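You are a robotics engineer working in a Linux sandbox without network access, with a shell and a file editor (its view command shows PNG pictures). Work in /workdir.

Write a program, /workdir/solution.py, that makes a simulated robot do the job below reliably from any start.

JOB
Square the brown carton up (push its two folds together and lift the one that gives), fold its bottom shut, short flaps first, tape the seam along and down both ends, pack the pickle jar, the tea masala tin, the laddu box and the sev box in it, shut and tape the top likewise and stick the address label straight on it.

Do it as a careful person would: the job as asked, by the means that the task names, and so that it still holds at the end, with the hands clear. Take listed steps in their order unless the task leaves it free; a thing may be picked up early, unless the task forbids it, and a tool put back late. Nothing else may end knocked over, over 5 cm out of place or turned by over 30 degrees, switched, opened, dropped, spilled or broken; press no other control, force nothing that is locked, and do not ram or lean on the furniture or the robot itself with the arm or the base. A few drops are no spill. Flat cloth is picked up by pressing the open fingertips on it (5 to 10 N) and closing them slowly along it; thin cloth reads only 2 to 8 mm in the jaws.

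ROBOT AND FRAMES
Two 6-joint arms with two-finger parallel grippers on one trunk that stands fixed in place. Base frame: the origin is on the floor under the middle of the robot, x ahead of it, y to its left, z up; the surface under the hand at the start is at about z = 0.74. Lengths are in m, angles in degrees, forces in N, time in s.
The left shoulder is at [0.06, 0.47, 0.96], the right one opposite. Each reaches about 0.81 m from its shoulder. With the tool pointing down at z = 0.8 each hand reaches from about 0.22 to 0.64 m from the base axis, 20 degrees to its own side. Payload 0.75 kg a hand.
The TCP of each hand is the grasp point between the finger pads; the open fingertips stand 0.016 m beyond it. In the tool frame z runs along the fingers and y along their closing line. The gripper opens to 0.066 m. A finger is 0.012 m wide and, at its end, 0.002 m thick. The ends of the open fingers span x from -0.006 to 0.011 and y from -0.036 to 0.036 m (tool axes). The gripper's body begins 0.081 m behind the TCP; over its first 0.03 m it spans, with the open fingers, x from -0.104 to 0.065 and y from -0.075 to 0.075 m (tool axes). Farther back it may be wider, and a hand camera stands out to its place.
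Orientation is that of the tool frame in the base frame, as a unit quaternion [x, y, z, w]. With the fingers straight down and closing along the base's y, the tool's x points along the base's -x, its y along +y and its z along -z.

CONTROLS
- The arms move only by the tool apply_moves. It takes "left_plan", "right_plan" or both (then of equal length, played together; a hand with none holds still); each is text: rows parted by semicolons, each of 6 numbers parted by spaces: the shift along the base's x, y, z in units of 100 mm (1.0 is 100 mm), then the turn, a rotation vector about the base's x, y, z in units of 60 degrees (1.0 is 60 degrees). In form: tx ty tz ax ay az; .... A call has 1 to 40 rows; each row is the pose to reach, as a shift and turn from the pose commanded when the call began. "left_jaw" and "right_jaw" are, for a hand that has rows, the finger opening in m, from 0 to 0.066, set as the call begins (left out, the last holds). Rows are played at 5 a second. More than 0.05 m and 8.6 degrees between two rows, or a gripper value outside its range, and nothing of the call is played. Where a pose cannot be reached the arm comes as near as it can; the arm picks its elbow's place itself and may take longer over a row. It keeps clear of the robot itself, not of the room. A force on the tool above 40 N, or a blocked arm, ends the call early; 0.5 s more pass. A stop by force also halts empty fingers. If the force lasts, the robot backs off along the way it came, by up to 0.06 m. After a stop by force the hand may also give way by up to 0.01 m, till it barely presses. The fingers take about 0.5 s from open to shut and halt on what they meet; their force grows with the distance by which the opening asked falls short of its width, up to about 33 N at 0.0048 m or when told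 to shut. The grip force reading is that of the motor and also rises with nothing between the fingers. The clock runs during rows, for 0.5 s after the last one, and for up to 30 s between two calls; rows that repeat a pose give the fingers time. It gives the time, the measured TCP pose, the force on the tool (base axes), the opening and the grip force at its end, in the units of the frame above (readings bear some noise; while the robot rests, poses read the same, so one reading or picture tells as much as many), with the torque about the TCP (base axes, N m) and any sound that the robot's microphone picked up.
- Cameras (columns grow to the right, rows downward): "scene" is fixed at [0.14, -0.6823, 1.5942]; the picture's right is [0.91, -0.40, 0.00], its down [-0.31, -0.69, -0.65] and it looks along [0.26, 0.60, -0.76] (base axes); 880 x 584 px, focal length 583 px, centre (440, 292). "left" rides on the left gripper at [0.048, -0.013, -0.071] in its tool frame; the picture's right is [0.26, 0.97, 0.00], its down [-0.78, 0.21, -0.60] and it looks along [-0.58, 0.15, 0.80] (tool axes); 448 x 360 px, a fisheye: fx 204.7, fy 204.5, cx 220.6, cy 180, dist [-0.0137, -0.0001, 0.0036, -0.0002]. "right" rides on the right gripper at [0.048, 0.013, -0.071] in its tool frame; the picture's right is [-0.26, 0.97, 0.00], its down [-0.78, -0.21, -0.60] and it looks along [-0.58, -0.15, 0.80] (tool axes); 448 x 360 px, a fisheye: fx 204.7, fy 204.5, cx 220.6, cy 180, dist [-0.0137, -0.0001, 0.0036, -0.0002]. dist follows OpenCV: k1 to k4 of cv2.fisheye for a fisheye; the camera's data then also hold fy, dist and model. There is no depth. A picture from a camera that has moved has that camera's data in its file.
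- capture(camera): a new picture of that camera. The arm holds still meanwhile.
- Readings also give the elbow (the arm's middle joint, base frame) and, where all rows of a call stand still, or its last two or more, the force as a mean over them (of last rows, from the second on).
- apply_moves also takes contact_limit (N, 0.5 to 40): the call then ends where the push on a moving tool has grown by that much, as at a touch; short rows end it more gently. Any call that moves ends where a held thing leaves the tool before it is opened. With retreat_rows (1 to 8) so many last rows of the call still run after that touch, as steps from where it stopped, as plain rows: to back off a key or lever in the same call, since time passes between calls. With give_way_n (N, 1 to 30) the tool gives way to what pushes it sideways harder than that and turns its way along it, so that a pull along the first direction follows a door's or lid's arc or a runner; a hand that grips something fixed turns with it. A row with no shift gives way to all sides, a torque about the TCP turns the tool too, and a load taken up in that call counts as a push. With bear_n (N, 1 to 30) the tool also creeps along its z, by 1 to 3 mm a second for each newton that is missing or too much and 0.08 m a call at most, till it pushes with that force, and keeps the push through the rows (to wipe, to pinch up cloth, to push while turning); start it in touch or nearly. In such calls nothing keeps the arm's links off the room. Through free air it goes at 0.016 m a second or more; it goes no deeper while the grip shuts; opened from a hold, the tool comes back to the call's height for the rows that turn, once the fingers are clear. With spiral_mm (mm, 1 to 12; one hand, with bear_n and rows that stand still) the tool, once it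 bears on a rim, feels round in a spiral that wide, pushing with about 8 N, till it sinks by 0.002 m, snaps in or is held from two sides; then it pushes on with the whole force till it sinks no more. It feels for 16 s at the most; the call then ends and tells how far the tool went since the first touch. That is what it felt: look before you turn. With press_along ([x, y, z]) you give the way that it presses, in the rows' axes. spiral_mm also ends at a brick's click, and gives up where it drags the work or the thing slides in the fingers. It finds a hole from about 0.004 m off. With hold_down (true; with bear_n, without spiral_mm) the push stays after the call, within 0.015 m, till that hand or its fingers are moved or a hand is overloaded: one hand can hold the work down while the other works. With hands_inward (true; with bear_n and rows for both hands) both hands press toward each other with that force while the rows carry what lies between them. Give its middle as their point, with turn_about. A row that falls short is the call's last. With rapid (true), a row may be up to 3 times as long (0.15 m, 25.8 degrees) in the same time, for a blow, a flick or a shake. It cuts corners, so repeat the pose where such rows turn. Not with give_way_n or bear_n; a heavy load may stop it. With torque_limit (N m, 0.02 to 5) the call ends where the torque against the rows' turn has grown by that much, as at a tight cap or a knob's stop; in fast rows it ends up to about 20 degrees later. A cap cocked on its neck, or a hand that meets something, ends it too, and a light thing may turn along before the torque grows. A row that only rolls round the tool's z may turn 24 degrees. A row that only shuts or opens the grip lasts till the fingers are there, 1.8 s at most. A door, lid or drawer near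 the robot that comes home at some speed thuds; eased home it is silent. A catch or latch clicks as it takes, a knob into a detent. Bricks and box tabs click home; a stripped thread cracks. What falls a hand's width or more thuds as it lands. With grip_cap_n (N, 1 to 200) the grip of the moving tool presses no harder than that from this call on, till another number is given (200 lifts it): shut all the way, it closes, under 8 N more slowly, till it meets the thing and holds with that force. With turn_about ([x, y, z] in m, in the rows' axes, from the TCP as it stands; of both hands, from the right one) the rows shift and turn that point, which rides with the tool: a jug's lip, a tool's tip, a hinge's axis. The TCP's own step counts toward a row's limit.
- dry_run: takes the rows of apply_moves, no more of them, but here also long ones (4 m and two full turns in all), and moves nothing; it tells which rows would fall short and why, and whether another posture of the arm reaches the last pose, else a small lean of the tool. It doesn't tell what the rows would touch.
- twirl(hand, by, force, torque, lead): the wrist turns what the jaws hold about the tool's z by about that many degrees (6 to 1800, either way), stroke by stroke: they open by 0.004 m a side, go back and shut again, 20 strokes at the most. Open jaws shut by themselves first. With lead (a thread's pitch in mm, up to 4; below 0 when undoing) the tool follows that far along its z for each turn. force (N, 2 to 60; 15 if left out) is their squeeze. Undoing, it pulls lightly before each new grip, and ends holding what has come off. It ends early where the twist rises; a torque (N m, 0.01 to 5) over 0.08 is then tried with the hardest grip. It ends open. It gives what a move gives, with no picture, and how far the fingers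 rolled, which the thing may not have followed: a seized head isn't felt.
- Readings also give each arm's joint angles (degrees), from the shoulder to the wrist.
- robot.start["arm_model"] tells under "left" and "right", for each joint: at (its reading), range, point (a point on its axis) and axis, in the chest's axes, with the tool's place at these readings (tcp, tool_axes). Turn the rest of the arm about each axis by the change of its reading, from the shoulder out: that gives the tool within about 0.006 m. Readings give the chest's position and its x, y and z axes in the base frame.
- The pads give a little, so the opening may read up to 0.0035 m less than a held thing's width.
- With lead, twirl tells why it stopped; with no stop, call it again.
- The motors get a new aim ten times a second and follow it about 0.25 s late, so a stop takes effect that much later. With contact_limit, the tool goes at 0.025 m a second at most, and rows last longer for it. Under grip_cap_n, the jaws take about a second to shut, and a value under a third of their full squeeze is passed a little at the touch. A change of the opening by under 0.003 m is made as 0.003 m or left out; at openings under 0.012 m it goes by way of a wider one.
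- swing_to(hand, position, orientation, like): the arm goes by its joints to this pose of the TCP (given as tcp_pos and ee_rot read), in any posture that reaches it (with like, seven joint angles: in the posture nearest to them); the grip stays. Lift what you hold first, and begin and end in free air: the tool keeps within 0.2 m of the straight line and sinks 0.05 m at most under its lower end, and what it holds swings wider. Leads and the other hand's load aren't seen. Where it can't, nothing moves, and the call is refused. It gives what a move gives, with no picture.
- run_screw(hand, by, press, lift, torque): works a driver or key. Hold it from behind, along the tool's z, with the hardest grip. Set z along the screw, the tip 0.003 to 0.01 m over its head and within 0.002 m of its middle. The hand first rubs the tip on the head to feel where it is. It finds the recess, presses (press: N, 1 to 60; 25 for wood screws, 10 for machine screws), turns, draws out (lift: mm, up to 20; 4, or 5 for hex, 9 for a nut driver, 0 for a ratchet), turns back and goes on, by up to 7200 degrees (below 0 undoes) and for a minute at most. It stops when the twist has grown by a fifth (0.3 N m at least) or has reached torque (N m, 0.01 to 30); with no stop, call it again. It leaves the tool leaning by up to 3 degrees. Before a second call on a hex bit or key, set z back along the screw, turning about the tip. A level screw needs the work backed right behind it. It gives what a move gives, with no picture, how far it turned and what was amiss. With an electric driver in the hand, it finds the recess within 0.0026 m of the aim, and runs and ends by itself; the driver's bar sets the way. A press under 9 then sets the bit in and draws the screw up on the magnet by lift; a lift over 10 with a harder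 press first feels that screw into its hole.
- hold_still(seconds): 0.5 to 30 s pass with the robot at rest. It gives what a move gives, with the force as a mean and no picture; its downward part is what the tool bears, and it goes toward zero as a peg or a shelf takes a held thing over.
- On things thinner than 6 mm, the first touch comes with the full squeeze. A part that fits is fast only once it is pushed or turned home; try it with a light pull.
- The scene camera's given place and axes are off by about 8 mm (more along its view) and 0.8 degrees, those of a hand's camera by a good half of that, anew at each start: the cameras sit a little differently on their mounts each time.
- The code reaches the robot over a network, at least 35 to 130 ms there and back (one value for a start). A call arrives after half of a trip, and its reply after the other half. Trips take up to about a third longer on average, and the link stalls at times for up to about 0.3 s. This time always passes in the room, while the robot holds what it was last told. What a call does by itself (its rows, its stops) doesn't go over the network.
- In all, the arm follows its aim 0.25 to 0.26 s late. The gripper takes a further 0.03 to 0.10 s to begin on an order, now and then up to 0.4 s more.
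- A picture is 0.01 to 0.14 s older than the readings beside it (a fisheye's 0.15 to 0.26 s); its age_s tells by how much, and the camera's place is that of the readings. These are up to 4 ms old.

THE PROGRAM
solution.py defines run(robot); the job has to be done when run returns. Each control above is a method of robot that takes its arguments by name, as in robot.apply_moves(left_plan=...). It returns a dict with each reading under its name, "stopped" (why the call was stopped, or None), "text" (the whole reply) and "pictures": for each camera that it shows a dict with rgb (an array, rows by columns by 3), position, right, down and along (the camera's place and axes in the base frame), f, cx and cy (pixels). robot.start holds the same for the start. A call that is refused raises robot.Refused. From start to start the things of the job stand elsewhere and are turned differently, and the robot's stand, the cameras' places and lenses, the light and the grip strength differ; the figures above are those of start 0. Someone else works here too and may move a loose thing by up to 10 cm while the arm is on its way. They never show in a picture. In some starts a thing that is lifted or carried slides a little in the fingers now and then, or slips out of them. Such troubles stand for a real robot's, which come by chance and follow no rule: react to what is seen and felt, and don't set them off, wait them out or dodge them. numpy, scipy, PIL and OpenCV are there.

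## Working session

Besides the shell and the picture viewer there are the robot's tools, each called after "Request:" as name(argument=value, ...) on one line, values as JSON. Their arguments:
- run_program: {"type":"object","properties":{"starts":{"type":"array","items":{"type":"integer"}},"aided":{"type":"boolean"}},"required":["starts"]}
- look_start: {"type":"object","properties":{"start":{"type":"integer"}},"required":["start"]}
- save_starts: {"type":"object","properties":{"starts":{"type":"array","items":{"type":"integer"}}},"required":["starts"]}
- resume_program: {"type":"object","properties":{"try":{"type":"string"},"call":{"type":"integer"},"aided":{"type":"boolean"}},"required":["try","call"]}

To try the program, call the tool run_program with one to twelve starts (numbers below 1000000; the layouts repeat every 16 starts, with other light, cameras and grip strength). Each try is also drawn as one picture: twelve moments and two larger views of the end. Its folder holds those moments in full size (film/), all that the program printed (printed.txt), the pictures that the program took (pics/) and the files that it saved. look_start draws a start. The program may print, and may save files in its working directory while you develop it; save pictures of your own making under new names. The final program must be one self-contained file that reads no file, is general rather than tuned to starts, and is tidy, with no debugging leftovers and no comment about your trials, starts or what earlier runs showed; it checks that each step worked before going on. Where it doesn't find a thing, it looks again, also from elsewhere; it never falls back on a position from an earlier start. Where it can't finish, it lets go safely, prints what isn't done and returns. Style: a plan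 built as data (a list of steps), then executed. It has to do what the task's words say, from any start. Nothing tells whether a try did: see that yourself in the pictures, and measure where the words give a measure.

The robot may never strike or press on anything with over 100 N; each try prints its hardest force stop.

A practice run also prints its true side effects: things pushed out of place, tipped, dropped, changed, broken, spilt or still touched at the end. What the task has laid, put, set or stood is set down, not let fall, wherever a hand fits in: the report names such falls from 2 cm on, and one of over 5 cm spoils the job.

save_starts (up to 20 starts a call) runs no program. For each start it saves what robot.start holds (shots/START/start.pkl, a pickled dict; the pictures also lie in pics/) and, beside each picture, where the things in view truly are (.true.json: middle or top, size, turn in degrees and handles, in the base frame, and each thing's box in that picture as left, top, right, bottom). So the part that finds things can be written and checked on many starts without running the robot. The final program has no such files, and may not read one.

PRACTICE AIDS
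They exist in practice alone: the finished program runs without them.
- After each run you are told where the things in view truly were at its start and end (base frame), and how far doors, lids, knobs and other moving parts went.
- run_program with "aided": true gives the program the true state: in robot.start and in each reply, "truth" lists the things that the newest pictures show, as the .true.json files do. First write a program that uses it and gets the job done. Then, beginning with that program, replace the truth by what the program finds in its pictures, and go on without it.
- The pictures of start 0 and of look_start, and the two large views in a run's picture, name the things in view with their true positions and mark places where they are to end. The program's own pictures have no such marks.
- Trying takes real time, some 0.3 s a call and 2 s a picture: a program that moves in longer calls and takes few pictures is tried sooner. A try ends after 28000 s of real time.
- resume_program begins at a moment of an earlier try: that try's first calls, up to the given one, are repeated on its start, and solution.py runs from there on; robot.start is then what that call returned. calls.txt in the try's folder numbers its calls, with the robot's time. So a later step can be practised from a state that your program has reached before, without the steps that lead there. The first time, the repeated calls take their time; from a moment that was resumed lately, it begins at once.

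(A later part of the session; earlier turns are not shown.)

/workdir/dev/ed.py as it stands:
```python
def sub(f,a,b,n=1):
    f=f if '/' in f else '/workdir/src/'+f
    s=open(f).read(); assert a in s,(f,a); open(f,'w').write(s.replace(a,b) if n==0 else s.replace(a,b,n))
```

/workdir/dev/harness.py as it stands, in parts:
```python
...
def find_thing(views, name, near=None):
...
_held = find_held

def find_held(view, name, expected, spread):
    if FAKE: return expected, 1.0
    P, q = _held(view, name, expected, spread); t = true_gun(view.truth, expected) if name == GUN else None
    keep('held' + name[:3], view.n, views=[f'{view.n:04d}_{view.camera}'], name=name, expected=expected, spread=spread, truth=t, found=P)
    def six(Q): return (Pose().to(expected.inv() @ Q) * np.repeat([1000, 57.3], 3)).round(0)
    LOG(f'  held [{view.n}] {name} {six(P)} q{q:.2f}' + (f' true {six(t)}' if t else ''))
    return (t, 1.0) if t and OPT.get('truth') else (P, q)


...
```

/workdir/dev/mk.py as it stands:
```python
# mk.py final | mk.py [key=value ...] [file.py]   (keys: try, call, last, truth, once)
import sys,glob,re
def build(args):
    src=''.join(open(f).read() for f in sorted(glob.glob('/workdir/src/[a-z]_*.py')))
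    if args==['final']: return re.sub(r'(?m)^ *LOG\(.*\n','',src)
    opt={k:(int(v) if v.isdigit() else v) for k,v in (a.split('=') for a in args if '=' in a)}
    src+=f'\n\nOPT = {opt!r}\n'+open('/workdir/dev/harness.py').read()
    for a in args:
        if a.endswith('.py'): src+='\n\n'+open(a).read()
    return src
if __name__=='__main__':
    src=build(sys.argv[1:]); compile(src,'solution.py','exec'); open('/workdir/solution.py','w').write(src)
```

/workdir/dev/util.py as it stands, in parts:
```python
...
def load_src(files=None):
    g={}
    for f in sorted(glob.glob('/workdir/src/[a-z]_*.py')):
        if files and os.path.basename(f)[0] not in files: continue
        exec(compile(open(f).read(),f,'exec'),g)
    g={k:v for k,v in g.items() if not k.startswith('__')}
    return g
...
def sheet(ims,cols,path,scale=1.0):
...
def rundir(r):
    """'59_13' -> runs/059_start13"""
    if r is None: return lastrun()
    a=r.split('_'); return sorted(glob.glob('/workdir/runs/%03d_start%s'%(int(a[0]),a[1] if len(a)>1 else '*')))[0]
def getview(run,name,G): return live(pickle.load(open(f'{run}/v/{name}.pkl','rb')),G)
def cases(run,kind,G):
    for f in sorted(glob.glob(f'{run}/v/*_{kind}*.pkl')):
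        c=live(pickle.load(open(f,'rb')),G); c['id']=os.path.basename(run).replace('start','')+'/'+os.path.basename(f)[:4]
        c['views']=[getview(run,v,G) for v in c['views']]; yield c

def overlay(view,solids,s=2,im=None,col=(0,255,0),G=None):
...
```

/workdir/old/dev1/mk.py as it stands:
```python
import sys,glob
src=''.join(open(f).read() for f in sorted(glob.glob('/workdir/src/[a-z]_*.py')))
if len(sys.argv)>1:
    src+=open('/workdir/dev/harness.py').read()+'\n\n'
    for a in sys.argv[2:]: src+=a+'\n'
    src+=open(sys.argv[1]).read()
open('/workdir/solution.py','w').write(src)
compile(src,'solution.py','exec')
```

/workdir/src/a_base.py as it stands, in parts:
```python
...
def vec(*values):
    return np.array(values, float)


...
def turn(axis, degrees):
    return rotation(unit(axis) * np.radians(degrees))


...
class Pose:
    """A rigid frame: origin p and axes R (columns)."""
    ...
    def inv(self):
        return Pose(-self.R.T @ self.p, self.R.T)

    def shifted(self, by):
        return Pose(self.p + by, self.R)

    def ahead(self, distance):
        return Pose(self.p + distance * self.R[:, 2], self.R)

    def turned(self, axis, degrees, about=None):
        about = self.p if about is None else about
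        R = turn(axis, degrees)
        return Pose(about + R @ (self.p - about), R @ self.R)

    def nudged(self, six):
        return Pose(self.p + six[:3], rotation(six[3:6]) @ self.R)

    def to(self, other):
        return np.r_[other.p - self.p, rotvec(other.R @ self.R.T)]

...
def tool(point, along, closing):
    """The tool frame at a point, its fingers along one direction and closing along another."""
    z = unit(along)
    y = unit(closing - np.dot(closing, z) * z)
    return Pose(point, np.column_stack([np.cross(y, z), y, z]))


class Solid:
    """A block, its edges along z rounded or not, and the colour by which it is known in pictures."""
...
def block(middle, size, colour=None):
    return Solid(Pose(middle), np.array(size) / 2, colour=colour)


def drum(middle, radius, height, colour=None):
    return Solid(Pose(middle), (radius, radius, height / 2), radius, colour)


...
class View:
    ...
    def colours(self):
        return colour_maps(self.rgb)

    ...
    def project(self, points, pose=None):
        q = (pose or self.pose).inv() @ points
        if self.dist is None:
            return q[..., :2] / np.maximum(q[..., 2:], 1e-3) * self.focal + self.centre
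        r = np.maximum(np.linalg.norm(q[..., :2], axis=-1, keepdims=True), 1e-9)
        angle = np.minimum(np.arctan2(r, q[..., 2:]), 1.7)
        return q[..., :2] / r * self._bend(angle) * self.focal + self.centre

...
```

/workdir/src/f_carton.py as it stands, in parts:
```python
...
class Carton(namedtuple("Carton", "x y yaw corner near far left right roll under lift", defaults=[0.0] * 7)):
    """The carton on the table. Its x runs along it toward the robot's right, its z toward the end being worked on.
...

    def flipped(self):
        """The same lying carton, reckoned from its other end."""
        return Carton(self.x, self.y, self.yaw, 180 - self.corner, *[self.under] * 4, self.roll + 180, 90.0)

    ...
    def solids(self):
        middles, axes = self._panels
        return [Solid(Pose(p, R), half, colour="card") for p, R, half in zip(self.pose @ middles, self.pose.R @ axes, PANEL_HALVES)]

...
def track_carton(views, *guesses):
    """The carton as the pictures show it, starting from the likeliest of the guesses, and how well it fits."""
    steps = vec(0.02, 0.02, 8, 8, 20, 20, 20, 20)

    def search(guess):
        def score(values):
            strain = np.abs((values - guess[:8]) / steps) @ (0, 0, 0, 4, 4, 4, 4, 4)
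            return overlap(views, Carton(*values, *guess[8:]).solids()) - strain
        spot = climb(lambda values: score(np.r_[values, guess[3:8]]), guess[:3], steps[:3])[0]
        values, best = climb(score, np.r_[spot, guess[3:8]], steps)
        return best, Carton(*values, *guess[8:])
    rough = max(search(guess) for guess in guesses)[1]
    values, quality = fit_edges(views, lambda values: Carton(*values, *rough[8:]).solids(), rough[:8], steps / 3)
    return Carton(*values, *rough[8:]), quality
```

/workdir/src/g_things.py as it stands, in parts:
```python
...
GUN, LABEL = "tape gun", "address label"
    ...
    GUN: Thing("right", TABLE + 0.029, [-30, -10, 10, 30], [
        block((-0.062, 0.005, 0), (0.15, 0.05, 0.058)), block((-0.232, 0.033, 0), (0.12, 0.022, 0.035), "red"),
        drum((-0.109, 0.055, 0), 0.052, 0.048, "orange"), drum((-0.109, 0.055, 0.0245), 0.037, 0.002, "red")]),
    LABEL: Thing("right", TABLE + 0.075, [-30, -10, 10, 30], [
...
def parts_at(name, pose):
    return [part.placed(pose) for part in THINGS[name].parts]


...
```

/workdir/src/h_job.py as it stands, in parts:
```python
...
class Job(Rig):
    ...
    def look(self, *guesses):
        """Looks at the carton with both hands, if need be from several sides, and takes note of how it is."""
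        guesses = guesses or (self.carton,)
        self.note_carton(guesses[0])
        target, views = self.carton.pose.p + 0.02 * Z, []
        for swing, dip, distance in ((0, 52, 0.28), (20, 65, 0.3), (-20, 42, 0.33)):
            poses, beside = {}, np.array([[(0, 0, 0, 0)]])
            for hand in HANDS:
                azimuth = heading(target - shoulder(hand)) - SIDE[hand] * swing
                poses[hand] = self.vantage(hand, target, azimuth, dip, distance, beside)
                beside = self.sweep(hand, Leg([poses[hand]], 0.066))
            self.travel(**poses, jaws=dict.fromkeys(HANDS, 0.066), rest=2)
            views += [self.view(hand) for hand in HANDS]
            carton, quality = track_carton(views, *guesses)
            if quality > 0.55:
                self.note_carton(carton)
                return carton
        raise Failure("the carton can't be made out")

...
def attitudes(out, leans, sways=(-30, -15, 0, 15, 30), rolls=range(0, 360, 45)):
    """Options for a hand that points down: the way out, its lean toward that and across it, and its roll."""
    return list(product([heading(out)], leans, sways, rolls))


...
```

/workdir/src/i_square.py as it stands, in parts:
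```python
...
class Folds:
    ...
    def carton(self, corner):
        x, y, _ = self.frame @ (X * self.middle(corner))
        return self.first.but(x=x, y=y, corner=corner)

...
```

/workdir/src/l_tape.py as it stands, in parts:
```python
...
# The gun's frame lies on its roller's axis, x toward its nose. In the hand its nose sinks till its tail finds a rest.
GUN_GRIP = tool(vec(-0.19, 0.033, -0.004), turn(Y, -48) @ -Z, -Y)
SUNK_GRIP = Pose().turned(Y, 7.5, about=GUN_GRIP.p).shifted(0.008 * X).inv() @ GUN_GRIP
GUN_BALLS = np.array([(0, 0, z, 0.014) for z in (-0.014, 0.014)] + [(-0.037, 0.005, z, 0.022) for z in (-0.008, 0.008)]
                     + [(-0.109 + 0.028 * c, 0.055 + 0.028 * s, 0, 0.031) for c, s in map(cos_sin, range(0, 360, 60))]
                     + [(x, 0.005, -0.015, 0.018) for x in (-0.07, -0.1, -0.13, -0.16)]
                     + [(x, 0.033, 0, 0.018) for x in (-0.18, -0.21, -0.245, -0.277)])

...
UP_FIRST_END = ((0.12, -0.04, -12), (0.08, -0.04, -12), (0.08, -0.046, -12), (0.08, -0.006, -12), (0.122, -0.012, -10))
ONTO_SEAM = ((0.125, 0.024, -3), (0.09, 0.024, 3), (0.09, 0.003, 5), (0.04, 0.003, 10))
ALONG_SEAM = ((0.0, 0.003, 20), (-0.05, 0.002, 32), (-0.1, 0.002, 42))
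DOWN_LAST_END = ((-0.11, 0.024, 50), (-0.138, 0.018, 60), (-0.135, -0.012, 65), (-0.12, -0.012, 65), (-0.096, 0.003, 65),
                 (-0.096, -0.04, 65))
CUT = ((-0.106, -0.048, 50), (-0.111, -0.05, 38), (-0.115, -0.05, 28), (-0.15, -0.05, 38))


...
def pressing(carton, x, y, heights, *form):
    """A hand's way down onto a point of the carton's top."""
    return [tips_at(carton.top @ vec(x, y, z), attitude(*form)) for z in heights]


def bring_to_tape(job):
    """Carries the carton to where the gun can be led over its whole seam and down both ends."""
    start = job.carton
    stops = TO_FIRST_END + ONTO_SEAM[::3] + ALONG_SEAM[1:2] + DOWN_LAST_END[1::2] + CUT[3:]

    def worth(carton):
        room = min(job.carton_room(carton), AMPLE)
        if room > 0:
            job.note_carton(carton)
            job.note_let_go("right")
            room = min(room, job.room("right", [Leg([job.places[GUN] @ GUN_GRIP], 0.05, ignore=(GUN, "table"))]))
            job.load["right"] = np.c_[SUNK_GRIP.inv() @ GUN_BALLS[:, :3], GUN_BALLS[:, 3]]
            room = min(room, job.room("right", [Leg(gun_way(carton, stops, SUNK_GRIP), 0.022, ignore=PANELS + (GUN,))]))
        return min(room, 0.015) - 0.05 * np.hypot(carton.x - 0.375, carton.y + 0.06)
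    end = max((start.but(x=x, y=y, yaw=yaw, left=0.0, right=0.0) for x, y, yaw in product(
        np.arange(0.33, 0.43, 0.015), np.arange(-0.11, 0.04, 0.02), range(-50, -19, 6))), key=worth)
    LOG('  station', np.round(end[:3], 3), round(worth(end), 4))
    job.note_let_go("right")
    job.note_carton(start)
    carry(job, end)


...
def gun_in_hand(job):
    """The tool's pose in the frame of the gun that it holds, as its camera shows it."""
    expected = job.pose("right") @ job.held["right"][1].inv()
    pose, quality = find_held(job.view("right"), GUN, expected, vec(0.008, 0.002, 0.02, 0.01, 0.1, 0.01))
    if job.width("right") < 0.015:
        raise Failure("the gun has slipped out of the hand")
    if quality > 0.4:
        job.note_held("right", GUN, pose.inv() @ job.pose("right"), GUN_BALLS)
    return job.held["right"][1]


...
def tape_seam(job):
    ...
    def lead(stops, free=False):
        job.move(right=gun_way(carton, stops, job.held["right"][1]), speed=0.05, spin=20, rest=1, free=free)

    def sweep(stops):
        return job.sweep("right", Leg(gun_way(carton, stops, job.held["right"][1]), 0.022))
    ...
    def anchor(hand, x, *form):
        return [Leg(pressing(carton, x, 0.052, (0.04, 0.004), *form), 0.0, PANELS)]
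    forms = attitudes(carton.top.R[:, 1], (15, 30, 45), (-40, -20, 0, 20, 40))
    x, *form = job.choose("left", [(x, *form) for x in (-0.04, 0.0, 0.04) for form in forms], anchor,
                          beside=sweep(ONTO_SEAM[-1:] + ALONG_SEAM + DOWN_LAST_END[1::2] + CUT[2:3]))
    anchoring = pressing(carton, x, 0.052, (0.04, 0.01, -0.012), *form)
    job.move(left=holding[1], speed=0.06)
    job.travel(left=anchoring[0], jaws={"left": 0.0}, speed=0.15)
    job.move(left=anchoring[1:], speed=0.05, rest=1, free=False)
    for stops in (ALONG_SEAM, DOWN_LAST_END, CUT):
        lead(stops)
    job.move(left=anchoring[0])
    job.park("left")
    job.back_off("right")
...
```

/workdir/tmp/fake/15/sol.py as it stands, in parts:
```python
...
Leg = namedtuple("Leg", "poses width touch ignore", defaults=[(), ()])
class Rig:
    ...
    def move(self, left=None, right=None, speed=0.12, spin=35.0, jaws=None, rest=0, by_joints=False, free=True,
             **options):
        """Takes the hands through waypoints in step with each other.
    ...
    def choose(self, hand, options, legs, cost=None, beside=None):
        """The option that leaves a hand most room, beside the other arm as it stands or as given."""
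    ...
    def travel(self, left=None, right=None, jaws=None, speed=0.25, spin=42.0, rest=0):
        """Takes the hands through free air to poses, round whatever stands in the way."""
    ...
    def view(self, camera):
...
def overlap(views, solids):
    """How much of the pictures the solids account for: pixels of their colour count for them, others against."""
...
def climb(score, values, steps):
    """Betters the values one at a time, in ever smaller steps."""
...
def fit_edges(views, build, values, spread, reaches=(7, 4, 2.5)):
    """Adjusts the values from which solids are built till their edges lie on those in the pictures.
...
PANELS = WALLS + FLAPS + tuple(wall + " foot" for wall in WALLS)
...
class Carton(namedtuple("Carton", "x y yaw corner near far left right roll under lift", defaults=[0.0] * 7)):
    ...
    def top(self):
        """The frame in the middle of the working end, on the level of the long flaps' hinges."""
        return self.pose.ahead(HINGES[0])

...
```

View /workdir/tmp/a.png

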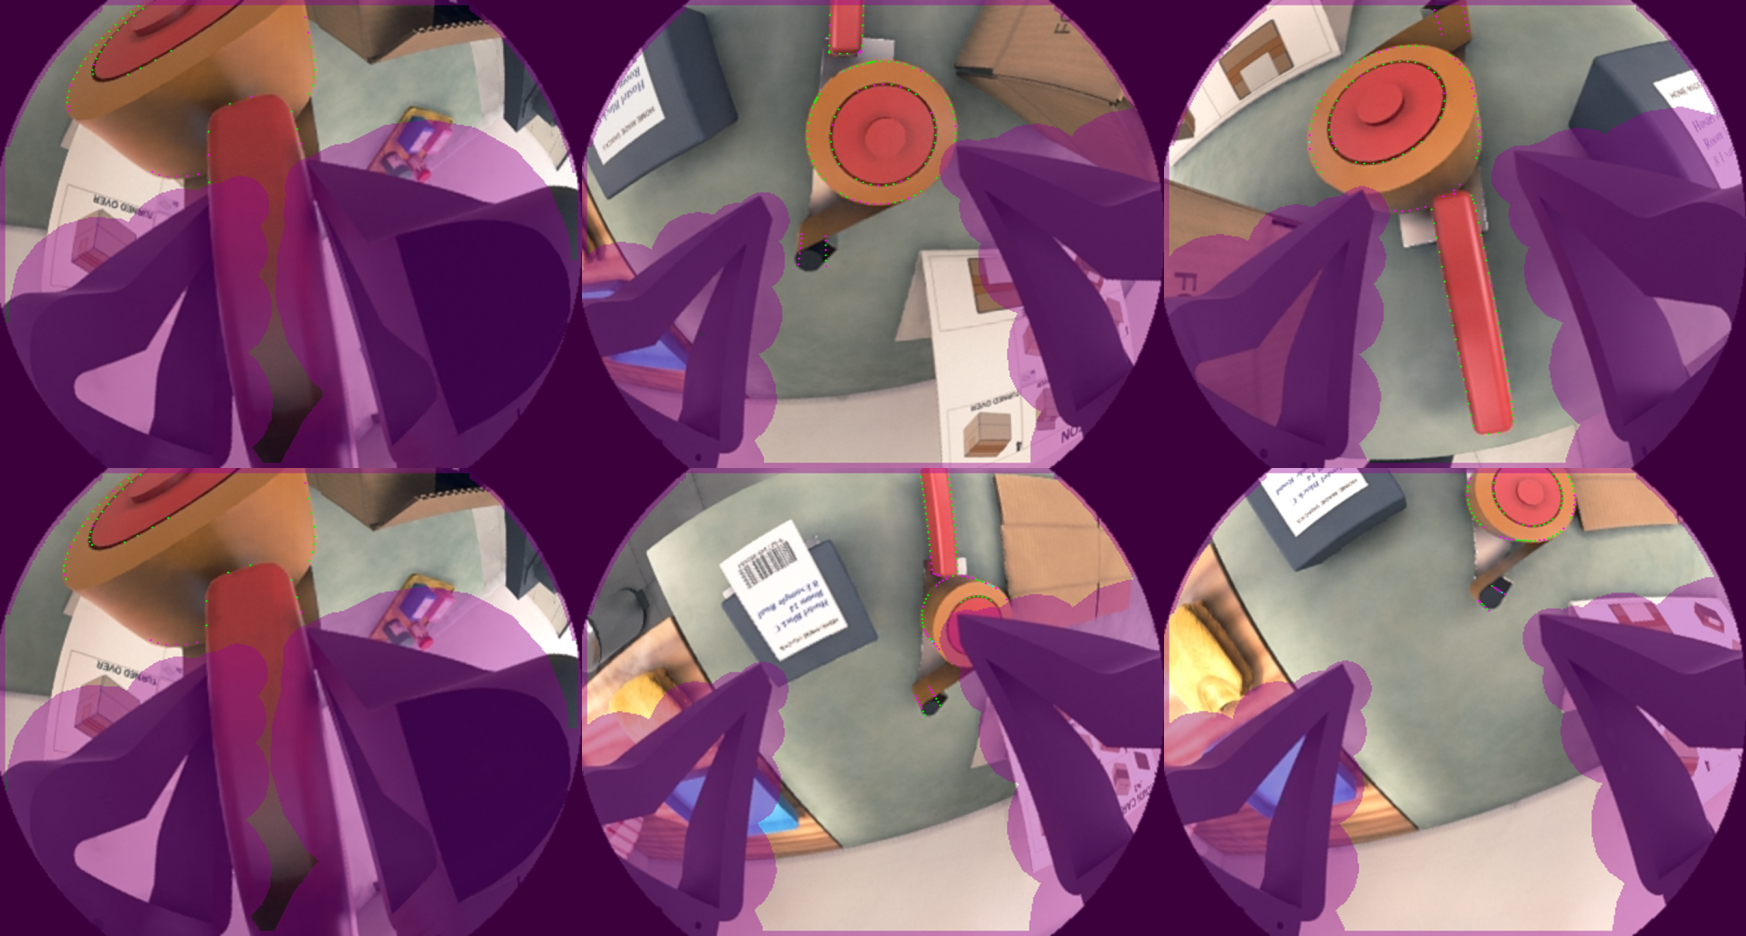

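```bash
cd /workdir/dev; python3 - <<'E'
from ed import sub
sub('g_things.py','''        block((-0.062, 0.005, 0), (0.15, 0.05, 0.058)), block((-0.232, 0.033, 0), (0.12, 0.022, 0.035), "red"),
        drum((-0.109, 0.055, 0), 0.052, 0.048, "orange"), drum((-0.109, 0.055, 0.0245), 0.037, 0.002, "red")]),''',
'''        block((-0.02, 0.008, 0), (0.066, 0.042, 0.052)), block((-0.11, 0.04, -0.027), (0.16, 0.06, 0.004)),
        Solid(Pose((-0.235, 0.034, -0.001), turn(Y, 90)), (0.014, 0.011, 0.065), 0.006, "red"),
        drum((-0.11, 0.0605, 0), 0.052, 0.048, "orange"), drum((-0.11, 0.0605, 0.0235), 0.0365, 0.002, "red")]),''')
sub('g_things.py','''def find_held(view, name, expected, spread):
    """The pose of a thing in the hand, given how far it may have shifted and turned in its own axes."""
    def pose(values):
        return expected @ Pose().nudged(values)
''','''def find_held(view, name, expected, pivot, spread):
    """The pose of a thing in the hand, given how far it may have shifted in its own axes and turned about a point of it."""
    def pose(values):
        return expected @ Pose(pivot).nudged(values) @ Pose(-pivot)
''')
sub('l_tape.py','GUN_GRIP = tool(vec(-0.19, 0.033, -0.004)','GUN_GRIP = tool(vec(-0.19, 0.034, -0.004)')
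sub('l_tape.py','find_held(job.view("right"), GUN, expected, vec(0.008, 0.002, 0.02, 0.01, 0.1, 0.01))','find_held(job.view("right"), GUN, expected, GUN_GRIP.p, vec(0.008, 0.002, 0.006, 0.02, 0.06, 0.01))')
sub('./harness.py','def find_held(view, name, expected, spread):','def find_held(view, name, expected, pivot, spread):')
sub('./harness.py','_held(view, name, expected, spread)','_held(view, name, expected, pivot, spread)')
E
cat > t_gun.py <<'E'
from util import *
G=load_src(); G['LOG']=print; globals().update(G)
ims=[]
for r in sys.argv[1:]:
 for kind in ('findtap','heldtap'):
  for c in cases(rundir(r),kind,G):
    v=c['views'][0]
    if kind=='findtap': P,q=find_thing(c['views'],GUN,c['near'])
    else: P,q=find_held(v,GUN,c['expected'],GUN_GRIP.p,vec(0.008, 0.002, 0.006, 0.02, 0.06, 0.01))
    six=lambda A,B:(Pose().to(A.inv()@B)*np.repeat([1000,57.3],3)).round(1)
    print(c['id'],kind,round(q,2),six(c['truth'],P) if c['truth'] else '',six(c['expected'],P) if 'expected' in c else '')
    ims.append(overlay(v,parts_at(GUN,P),1,G=G))
sheet(ims[-8:],4,'/workdir/tmp/a.png',0.9)
E
python3 t_gun.py 60_1 62_1 63_1
```

```text
060_1/0040 findtap 0.64 [8.8 7.6 0.  0.  0.  0.7] 
062_1/0128 findtap 0.77 [7.9 5.8 0.  0.  0.  0.4] 
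062_1/0130 findtap 0.75 [7.8 6.1 0.  0.  0.  0.3] 
062_1/0136 heldtap 0.52 [  6.6  -2.3 -11.    0.    1.   -0.1] [ 1.3  1.   9.6 -0.  -2.4  0.2]
063_1/0128 findtap 0.75 [7.7 6.3 0.  0.  0.  0.4] 
063_1/0130 findtap 0.71 [7.7 6.  0.  0.  0.  0.3] 
063_1/0137 heldtap 0.46 [  7.3  -0.8 -10.6  -0.3   0.8   0.5] [ 0.   1.8 12.9 -0.3 -3.2  0.4]
```

```bash
cd /workdir/dev; cat > t_tape.py <<'E'
from util import *
G=load_src(); G['LOG']=print; globals().update(G)
run=rundir(sys.argv[1]); c=list(cases(run,'track',G))[-1]; K=c['found']; top=K.top
ims=[]
s=np.arange(-0.2,0.2,0.0005); t=np.arange(-0.07,0.07,0.0005)
S,T=np.meshgrid(s,t); e=0.109
P=np.stack([np.clip(S,-e,e),T,0.002-np.maximum(np.abs(S)-e,0)],-1)
for n in sys.argv[2:]:
    v=getview(run,n,G); px=v.project(top@P).astype(np.float32)
    im=cv2.remap(v.rgb,px[...,0],px[...,1],cv2.INTER_CUBIC)
    for x in list(np.linspace(-e,e,7))+[sg*(e+0.02*k) for sg in (-1,1) for k in (1,2,3)]:
        i=int((x+0.2)/0.0005); im[:12,i]=255; im[-12:,i]=255
    ims.append(im)
sheet(ims,2,'/workdir/tmp/a.png')
E
python3 t_tape.py 63_1 0176_left 0177_right 0180_left 0183_right
```

```text
(no output)
```

View /workdir/tmp/a.png

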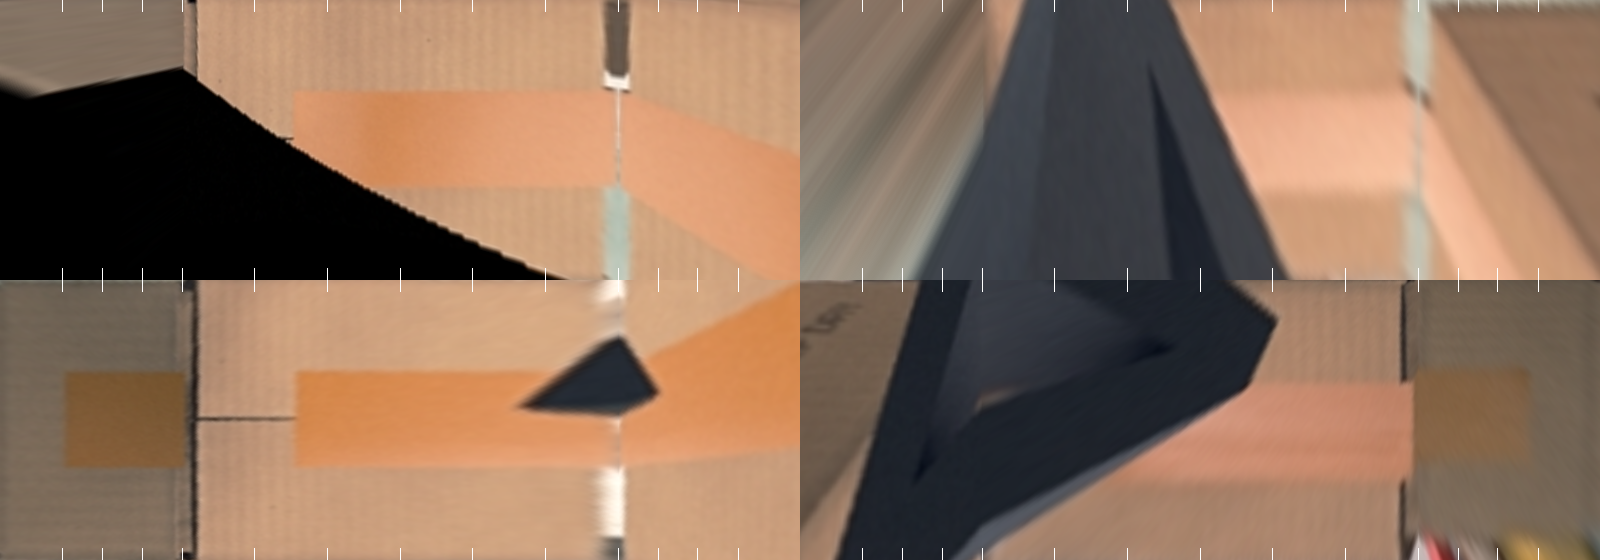

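```bash
cd /workdir/dev; python3 - <<'E'
from ed import sub
sub('l_tape.py','turned(Y, 7.5, about','turned(Y, 5, about')
sub('l_tape.py','(-0.109 + 0.028 * c, 0.055 + 0.028 * s, 0, 0.031)','(-0.11 + 0.028 * c, 0.06 + 0.028 * s, 0, 0.031)')
sub('l_tape.py','[(x, 0.033, 0, 0.018) for x in (-0.18, -0.21, -0.245, -0.277)]','[(x, 0.034, 0, 0.017) for x in (-0.18, -0.215, -0.25, -0.284)]')
sub('l_tape.py','''ONTO_SEAM = ((0.125, 0.024, -3), (0.09, 0.024, 3), (0.09, 0.003, 5), (0.04, 0.003, 10))
ALONG_SEAM = ((0.0, 0.003, 20), (-0.05, 0.002, 32), (-0.1, 0.002, 42))
DOWN_LAST_END = ((-0.11, 0.024, 50), (-0.138, 0.018, 60), (-0.135, -0.012, 65), (-0.12, -0.012, 65), (-0.096, 0.003, 65),
                 (-0.096, -0.04, 65))
CUT = ((-0.106, -0.048, 50), (-0.111, -0.05, 38), (-0.115, -0.05, 28), (-0.15, -0.05, 38))
''','''ONTO_SEAM = ((0.125, 0.024, -3), (0.092, 0.024, 3), (0.092, 0.0, 5), (0.04, 0.0, 8))
ALONG_SEAM = ((0.0, -0.001, 10), (-0.05, -0.002, 13), (-0.098, -0.002, 15))
DOWN_LAST_END = ((-0.1, 0.026, 22), (-0.12, 0.026, 45), (-0.138, 0.018, 60), (-0.135, -0.012, 65), (-0.12, -0.012, 65),
                 (-0.096, 0.003, 65), (-0.096, -0.04, 65))
CUT = ((-0.098, -0.044, 52), (-0.098, -0.048, 42), (-0.1, -0.05, 34), (-0.15, -0.05, 42))
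''')
sub('l_tape.py','ALONG_SEAM[1:2] + DOWN_LAST_END[1::2] + CUT[3:]','ALONG_SEAM[2:] + DOWN_LAST_END[::2] + CUT[2:]')
sub('l_tape.py','''        return [Leg(pressing(carton, x, 0.052, (0.04, 0.004), *form), 0.0, PANELS)]
    forms = attitudes(carton.top.R[:, 1], (15, 30, 45), (-40, -20, 0, 20, 40))
    x, *form = job.choose("left", [(x, *form) for x in (-0.04, 0.0, 0.04) for form in forms], anchor,
                          beside=sweep(ONTO_SEAM[-1:] + ALONG_SEAM + DOWN_LAST_END[1::2] + CUT[2:3]))
    anchoring = pressing(carton, x, 0.052, (0.04, 0.01, -0.012), *form)
    job.move(left=holding[1], speed=0.06)
    job.travel(left=anchoring[0], jaws={"left": 0.0}, speed=0.15)
    job.move(left=anchoring[1:], speed=0.05, rest=1, free=False)
    for stops in (ALONG_SEAM, DOWN_LAST_END, CUT):
        lead(stops)
    job.move(left=anchoring[0])
''','''        down = pressing(carton, x, 0.052, [0.006], *form)[0]
        return [Leg([down.ahead(-0.05), down], 0.04, PANELS)]
    forms = product(carton.yaw + np.arange(60, 121, 15), (25, 35, 45, 55), [0], (0, 180))
    x, *form = job.choose("left", [(x, *form) for form in forms for x in (-0.04, 0.0, 0.04)], anchor,
                          beside=sweep(ONTO_SEAM[-1:] + ALONG_SEAM + DOWN_LAST_END[1::2] + CUT[2:3]))
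    anchoring = anchor("left", x, *form)[0].poses
    job.move(left=holding[1], speed=0.06)
    job.travel(left=anchoring[0], jaws={"left": 0.04}, speed=0.15)
    job.move(left=[anchoring[1].shifted(0.006 * Z), anchoring[1].shifted(-0.016 * Z)], speed=0.05, rest=1, free=False)
    for stops in (ALONG_SEAM, DOWN_LAST_END, CUT):
        lead(stops)
    job.move(left=anchoring[::-1], speed=0.06)
''')
sub('h_job.py','if quality > 0.55:','if quality > 0.38:')
E
python3 mk.py try=062_start1 call=126 last=8 once=1 spy=135
```

```text
(no output)
```

Request:
resume_program(try="062_start1", call=126, aided=true)

```text
start 1: the program ran to its end; ended at 361 s after 56 calls; force stops 0; side effects: none; picture: runs/064_start1/film.png
truly, at the start (base frame, m): brown carton middle [0.427, 0.05, 0.742], turned -91.0 degrees; pickle jar middle [0.53, 0.464, 0.78], turned -54.0 degrees; brown carton inside top [0.384, 0.051, 0.813], turned -91.0 degrees; tea masala tin middle [0.576, 0.379, 0.779], turned -68.0 degrees; laddu box middle [0.44, 0.415, 0.764], turned -59.0 degrees; sev box middle [0.486, 0.33, 0.766], turned -59.0 degrees; address label middle [0.382, -0.46, 0.815], turned -82.0 degrees; brown carton back bottom flap middle [0.34, -0.088, 0.751], turned to 0.0 degrees (shut 90.0, open 0.0); brown carton front bottom flap middle [0.343, 0.052, 0.742], turned to 0.0 degrees (shut 90.0, open 0.0); brown carton back wall middle [0.424, -0.09, 0.751], turned to 178.0 degrees (shut 90.0, open 0.0); brown carton left bottom flap middle [0.347, 0.087, 0.748], turned to 0.0 degrees (shut 90.0, open 0.0); brown carton left wall middle [0.427, 0.085, 0.748], turned to 2.0 degrees (shut 90.0, open 0.0); brown carton back top flap middle [0.508,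 -0.091, 0.751], turned to 0.0 degrees (shut 90.0, open 0.0); brown carton front top flap middle [0.51, 0.049, 0.742], turned to 0.0 degrees (shut 90.0, open 0.0); brown carton left top flap middle [0.507, 0.084, 0.748], turned to 0.0 degrees (shut 90.0, open 0.0); yellow tray middle [0.505, 0.395, 0.746], turned -62.0 degrees
truly, at the end (base frame, m): brown carton middle [0.343, -0.149, 0.859], turned -29.0 degrees; pickle jar middle [0.53, 0.464, 0.78], turned -54.0 degrees; brown carton inside top [0.378, -0.087, 0.901], turned -29.0 degrees; tea masala tin middle [0.576, 0.379, 0.779], turned -68.0 degrees; laddu box middle [0.44, 0.415, 0.764], turned -59.0 degrees; sev box middle [0.486, 0.33, 0.766], turned -59.0 degrees; address label middle [0.382, -0.46, 0.815], turned -82.0 degrees; brown carton back bottom flap middle [0.395, -0.055, 0.907], turned to 90.2 degrees (shut 90.0, open 0.0); brown carton front bottom flap middle [0.36, -0.118, 0.907], turned to 89.8 degrees (shut 90.0, open 0.0); brown carton left bottom flap middle [0.315, -0.052, 0.903], turned to 89.9 degrees (shut 90.0, open 0.0); brown carton right bottom flap middle [0.44, -0.121, 0.903], turned to 89.9 degrees (shut 90.0, open 0.0); brown carton back wall middle [0.412, -0.023, 0.859], turned to 89.9 degrees (shut 90.0, open 0.0); brown carton left wall middle [0.284, -0.035, 0.859], turned to 90.1 degrees (shut 90.0, open 0.0); brown carton right wall middle [0.471, -0.138, 0.859], turned to 90.1 degrees (shut 90.0, open 0.0); brown carton back top flap middle [0.412, -0.024, 0.775], turned to 0.7 degrees (shut 90.0, open 0.0); brown carton front top flap middle [0.343, -0.148, 0.775], turned to 1.8 degrees (shut 90.0, open 0.0)
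truly, parts that move: brown carton back bottom flap turns from 90 (shut) to 0 (open) degrees: 0 at the start, 0 to 90.3 on the way, 90.2 at the end; brown carton front bottom flap turns from 90 (shut) to 0 (open) degrees: 0 at the start, 0 to 89.8 on the way, 89.8 at the end; brown carton back wall turns from 90 (shut) to 0 (open) degrees: 178 at the start, 88.9 to 178 on the way, 89.9 at the end; brown carton left bottom flap turns from 90 (shut) to 0 (open) degrees: 0 at the start, 0 to 90 on the way, 89.9 at the end; brown carton left wall turns from 90 (shut) to 0 (open) degrees: 2 at the start, 2 to 91.1 on the way, 90.1 at the end; brown carton back top flap turns from 90 (shut) to 0 (open) degrees: 0 at the start, 0 to 0.9 on the way, 0.7 at the end; brown carton front top flap turns from 90 (shut) to 0 (open) degrees: 0 at the start, 0 to 1.9 on the way, 1.8 at the end; brown carton left top flap turns from 90 (shut) to 0 (open) degrees: 0 at the start, 0 to 0 on the way, -0 at the end
```

```bash
cd /workdir; cut -c1-200 runs/064_start1/log.txt | grep -v vantage
```

```text
== 7 tape the bottom [126] sim 263 real 0
   mv 127 ('r', [-3, -2, -5, 0, 0, 0], [-5, 0, -1])
  find [128] tape gun [ 589. -341.] -6.2 q0.67 0.2s err [9. 6.] 0.8
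   mv 129 ('r', [0, 2, 6, -1, 2, 0], [2, 0, 2])
  find [130] tape gun [ 589. -342.] -6.5 q0.70 0.2s err [9. 5.] 0.5
   mv 131 ('r', [-2, 0, 0, 0, 0, 0], [1, -1, 1])
   mv 132 ('r', [3, 3, -1, 0, 0, 0], [-2, -1, 2])
   mv 133 ('r', [1, 0, 0, 0, 0, 0], [-2, -1, 3])
   mv 134 ('r', [-5, -4, -7, -1, 1, 0], [2, 2, -8])
   mv 135 ('r', [6, 4, -13, -3, 4, -1], [0, 0, -6])
     spy [136] (378 -87 -28.9 th91.1 n53 f48 l88 r88 R0) tilt 0 told [136.  -7. -50.] lean -14 true [141. -20. -34.] lean -15
  held [137] tape gun [-11.  -1.   2.  -1.   0.  -1.] q0.73 true [-16.   4.  12.  -0.  -1.   0.]
  choose tape_seam left 0.0182 (-0.03, (151.12896568142278), 50, 0, 180) 
   mv 138 ('l', [-2, 0, -5, 1, 0, 0], [0, 0, 2])
     spy [139] (379 -87 -28.9 th91.1 n53 f48 l88 r88 R0) tilt 0 told [137.  -9. -39.] lean -15 true [143. -19. -32.] lean -14
   mv 140 ('l', [4, -2, 23, -2, -2, 0], [0, -2, 12])
     spy [141] (379 -87 -28.8 th91.0 n86 f88 l90 r90 R0) tilt 0 told [137.  -9. -39.] lean -15 true [144. -18. -32.] lean -14
   mv 142 ('r', [4, -1, 2, 0, 0, 0], [8, 3, -2])
     spy [143] (379 -87 -28.8 th91.0 n87 f90 l90 r90 R0) tilt 0 told [145.   2. -38.] lean -12 true [149.  -8. -34.] lean -11
  [144] heard rip
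   mv 144 ('r', [0, -2, 3, 0, -1, 0], [-6, -3, -7])
     spy [145] (378 -86 -29.0 th90.1 n89 f90 l90 r90 R0) tilt 0 told [122.   0. -12.] lean -10 true [133. -13.  -9.] lean -8
  [146] heard rip
   mv 146 ('r', [-2, 0, 13, 0, -1, 1], [4, 3, 2])
     spy [147] (378 -86 -29.0 th90.1 n90 f90 l90 r90 R0) tilt 0 told [40. -0.  0.] lean 8 true [50. -9. 15.] lean 11
  choose tape_seam left 0.0138 (0.0, (61.128965681422784), 55, 0, 180) 
   mv 148 ('l', [3, 1, 2, 0, 0, 1], [1, 0, -3])
     spy [149] (378 -86 -29.0 th90.1 n90 f90 l90 r90 R0) tilt 0 told [40. -0.  0.] lean 8 true [ 48. -10.  15.] lean 10
   mv 150 ('l', [-3, -2, -2, 1, 2, -1], [-6, 4, -1])
     spy [151] (377 -86 -29.0 th90.1 n90 f90 l90 r90 R0) tilt 0 told [40. -0.  0.] lean 8 true [ 47. -10.  15.] lean 10
   mv 152 ('l', [0, -4, 19, -3, 1, 1], [4, -1, 16])
     spy [153] (377 -86 -29.0 th90.1 n90 f90 l90 r90 R0) tilt 0 told [40. -0.  0.] lean 8 true [48. -8. 15.] lean 10
  [154] heard rip, rip, rip
   mv 154 ('r', [-2, 0, 14, 0, -2, 1], [0, -4, -3])
     spy [155] (377 -86 -29.0 th90.1 n90 f90 l90 r90 R0) tilt 0 told [-98.   0.  -2.] lean 15 true [-89.  -7.  15.] lean 18
  [156] heard rip, rip
   mv 156 ('r', [-14, 1, 6, 0, 0, 3], [-7, 3, -2])
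     spy [157] (377 -86 -28.9 th90.1 n90 f90 l90 r90 R0) tilt 0 told [-96.   0. -40.] lean 65 true [-119.   -7.  -47.] lean 59
  [158] heard snap
   mv 158 ('r', [-4, 0, 6, -1, -1, 2], [2, -6, -4])
     spy [159] (377 -86 -28.8 th90.1 n90 f90 l90 r90 R0) tilt 0 told [-150.   -0.  -50.] lean 42 true [-162.   -7.  -48.] lean 38
   mv 160 ('l', [2, 4, -1, 0, 0, 0], [4, -2, -1])
     spy [161] (377 -86 -28.8 th90.1 n90 f90 l90 r90 R0) tilt 0 told [-150.   -0.  -50.] lean 42 true [-161.   -6.  -46.] lean 39
   mv 162 ('l', [-1, -3, 13, 1, 0, -2], [3, 0, 1])
     spy [163] (378 -86 -28.8 th90.1 n90 f90 l90 r90 R0) tilt 0 told [-150.   -0.  -50.] lean 42 true [-162.   -6.  -47.] lean 38
   mv 164 ('r', [-5, 2, 6, -1, -1, 2], [0, 0, -6])
     spy [165] (378 -86 -28.8 th90.1 n90 f90 l90 r90 R0) tilt 0 told [-164.  -14.   -1.] lean 44 true [-178.  -20.   -7.] lean 38
   mv 166 ('r', [-4, -3, 10, 1, 2, 0], [-2, -2, -3])
     spy [167] 
   mv 168 ('r', [3, 0, 1, 0, 0, 0], [-2, -2, 1])
     spy [169] 
   mv 170 ('r', [4, 3, 2, 0, -1, 1], [-1, -1, 2])
     spy [171] 
   mv 172 ('r', [2, 1, 0, 0, 0, 1], [0, 0, -3])
     spy [173] 
   mv 174 ('l', [3, -1, -8, 0, 0, 0], [-2, 3, -2]) ('r', [4, 1, 1, -1, 2, -1], [0, 1, -1])
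     spy [175] (378 -86 -28.8 th90.1 n90 f90 l90 r90 R0) tilt 0
  track [177] (379 -82 -28.0 th89.9 n79 f119 l143 r92 R0) q0.34 0.4s true (378 -86 -28.8 th90.1 n90 f90 l90 r90 R0)
   mv 178 ('l', [1, 1, -1, 2, 0, 1], [-5, 5, -3]) ('r', [1, 1, -4, 0, 1, 0], [-3, -2, -2])
     spy [179] (378 -86 -28.8 th90.1 n90 f90 l90 r90 R0) tilt 0
  track [181] (378 -83 -28.0 th90.0 n78 f120 l168 r79 R0) q0.38 0.6s true (378 -86 -28.8 th90.1 n90 f90 l90 r90 R0)
!! [181] attempt 0 Failure("the tape doesn't hold the flaps shut") [('tape_seam', 1752)]
STOPPED at 7 tape the bottom
```

```bash
cd /workdir/dev; python3 - <<'E'
from ed import sub
sub('f_carton.py','''    steps = vec(0.02, 0.02, 8, 8, 20, 20, 20, 20)

    def search(guess):
        def score(values):
            strain = np.abs((values - guess[:8]) / steps) @ (0, 0, 0, 4, 4, 4, 4, 4)
            return overlap(views, Carton(*values, *guess[8:]).solids()) - strain
        spot = climb(lambda values: score(np.r_[values, guess[3:8]]), guess[:3], steps[:3])[0]
        values, best = climb(score, np.r_[spot, guess[3:8]], steps)
        return best, Carton(*values, *guess[8:])
    rough = max(search(guess) for guess in guesses)[1]
    values, quality = fit_edges(views, lambda values: Carton(*values, *rough[8:]).solids(), rough[:8], steps / 3)
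    return Carton(*values, *rough[8:]), quality
''','''    steps = vec(0.02, 0.02, 8, 8, 20, 20, 20, 20)

    def varied(carton, values):
        return Carton(*values, *carton[len(values):])

    def search(guess):
        def score(values):
            carton = varied(guess, values)
            strain = np.abs((np.array(carton[:8]) - guess[:8]) / steps) @ (0, 0, 0, 4, 4, 4, 4, 4)
            return overlap(views, carton.solids()) - strain - 50 * max(max(carton[4:8]) - 92, 0)
        free = 3 if guess.is_shut else 8
        values, best = climb(score, np.r_[climb(score, guess[:3], steps[:3])[0], guess[3:free]], steps[:free])
        return best, free, varied(guess, values)
    _, free, rough = max(search(guess) for guess in guesses)
    values, quality = fit_edges(views, lambda values: varied(rough, values).solids(), rough[:free], steps[:free] / 3)
    return varied(rough, values), quality
''')
sub('f_carton.py','''    def flipped(self):''','''    def shut(self):
        return Carton(*self[:3], *[90.0] * 5, *self[8:])

    @property
    def is_shut(self):
        return self == self.shut()

    def flipped(self):''')
E
cat > t_track.py <<'E'
# t_track.py run[/call] ... : re-run the tracker on kept cases, sheet of the last ones
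from util import *
import time
G=load_src(); G['LOG']=print; globals().update(G)
def fmt(c): return '(%4.0f %4.0f %6.1f th%5.1f n%3.0f f%3.0f l%3.0f r%3.0f R%.0f)' % (c.x * 1000, c.y * 1000, *c[2:9]) if c else ''
ims=[]
for a in sys.argv[1:]:
    r,_,n=a.partition('/')
    for c in cases(rundir(r),'track',G):
        if n and int(c['id'][-4:]) not in map(int,n.split(',')): continue
        gs=[g.shut() if min(g[4:8])>=90 else g for g in c['guesses']]
        t0=time.time(); K,q=track_carton(c['views'],*gs)
        print(c['id'],fmt(K),'q%.2f'%q,'%.1fs'%(time.time()-t0),'true',fmt(c['truth']))
        for v in c['views'][-2:]:
            ims.append(overlay(v,K.solids(),1.5,G=G))
            if n: ims.append(cv2.resize((np.dstack([v.colours['card']]*3)*255).astype(np.uint8),None,fx=1.5,fy=1.5))
sheet(ims[-8:],4,'/workdir/tmp/a.png',0.7)
E
python3 t_track.py 64_1/177,181
```

```text
064_1/0177 ( 378  -83  -28.0 th 90.2 n 72 f 81 l 78 r 89 R0) q0.42 0.3s true ( 378  -86  -28.8 th 90.1 n 90 f 90 l 90 r 90 R0)
064_1/0181 ( 379  -82  -28.7 th 90.7 n 64 f 81 l 75 r 80 R0) q0.41 0.5s true ( 378  -86  -28.8 th 90.1 n 90 f 90 l 90 r 90 R0)
```

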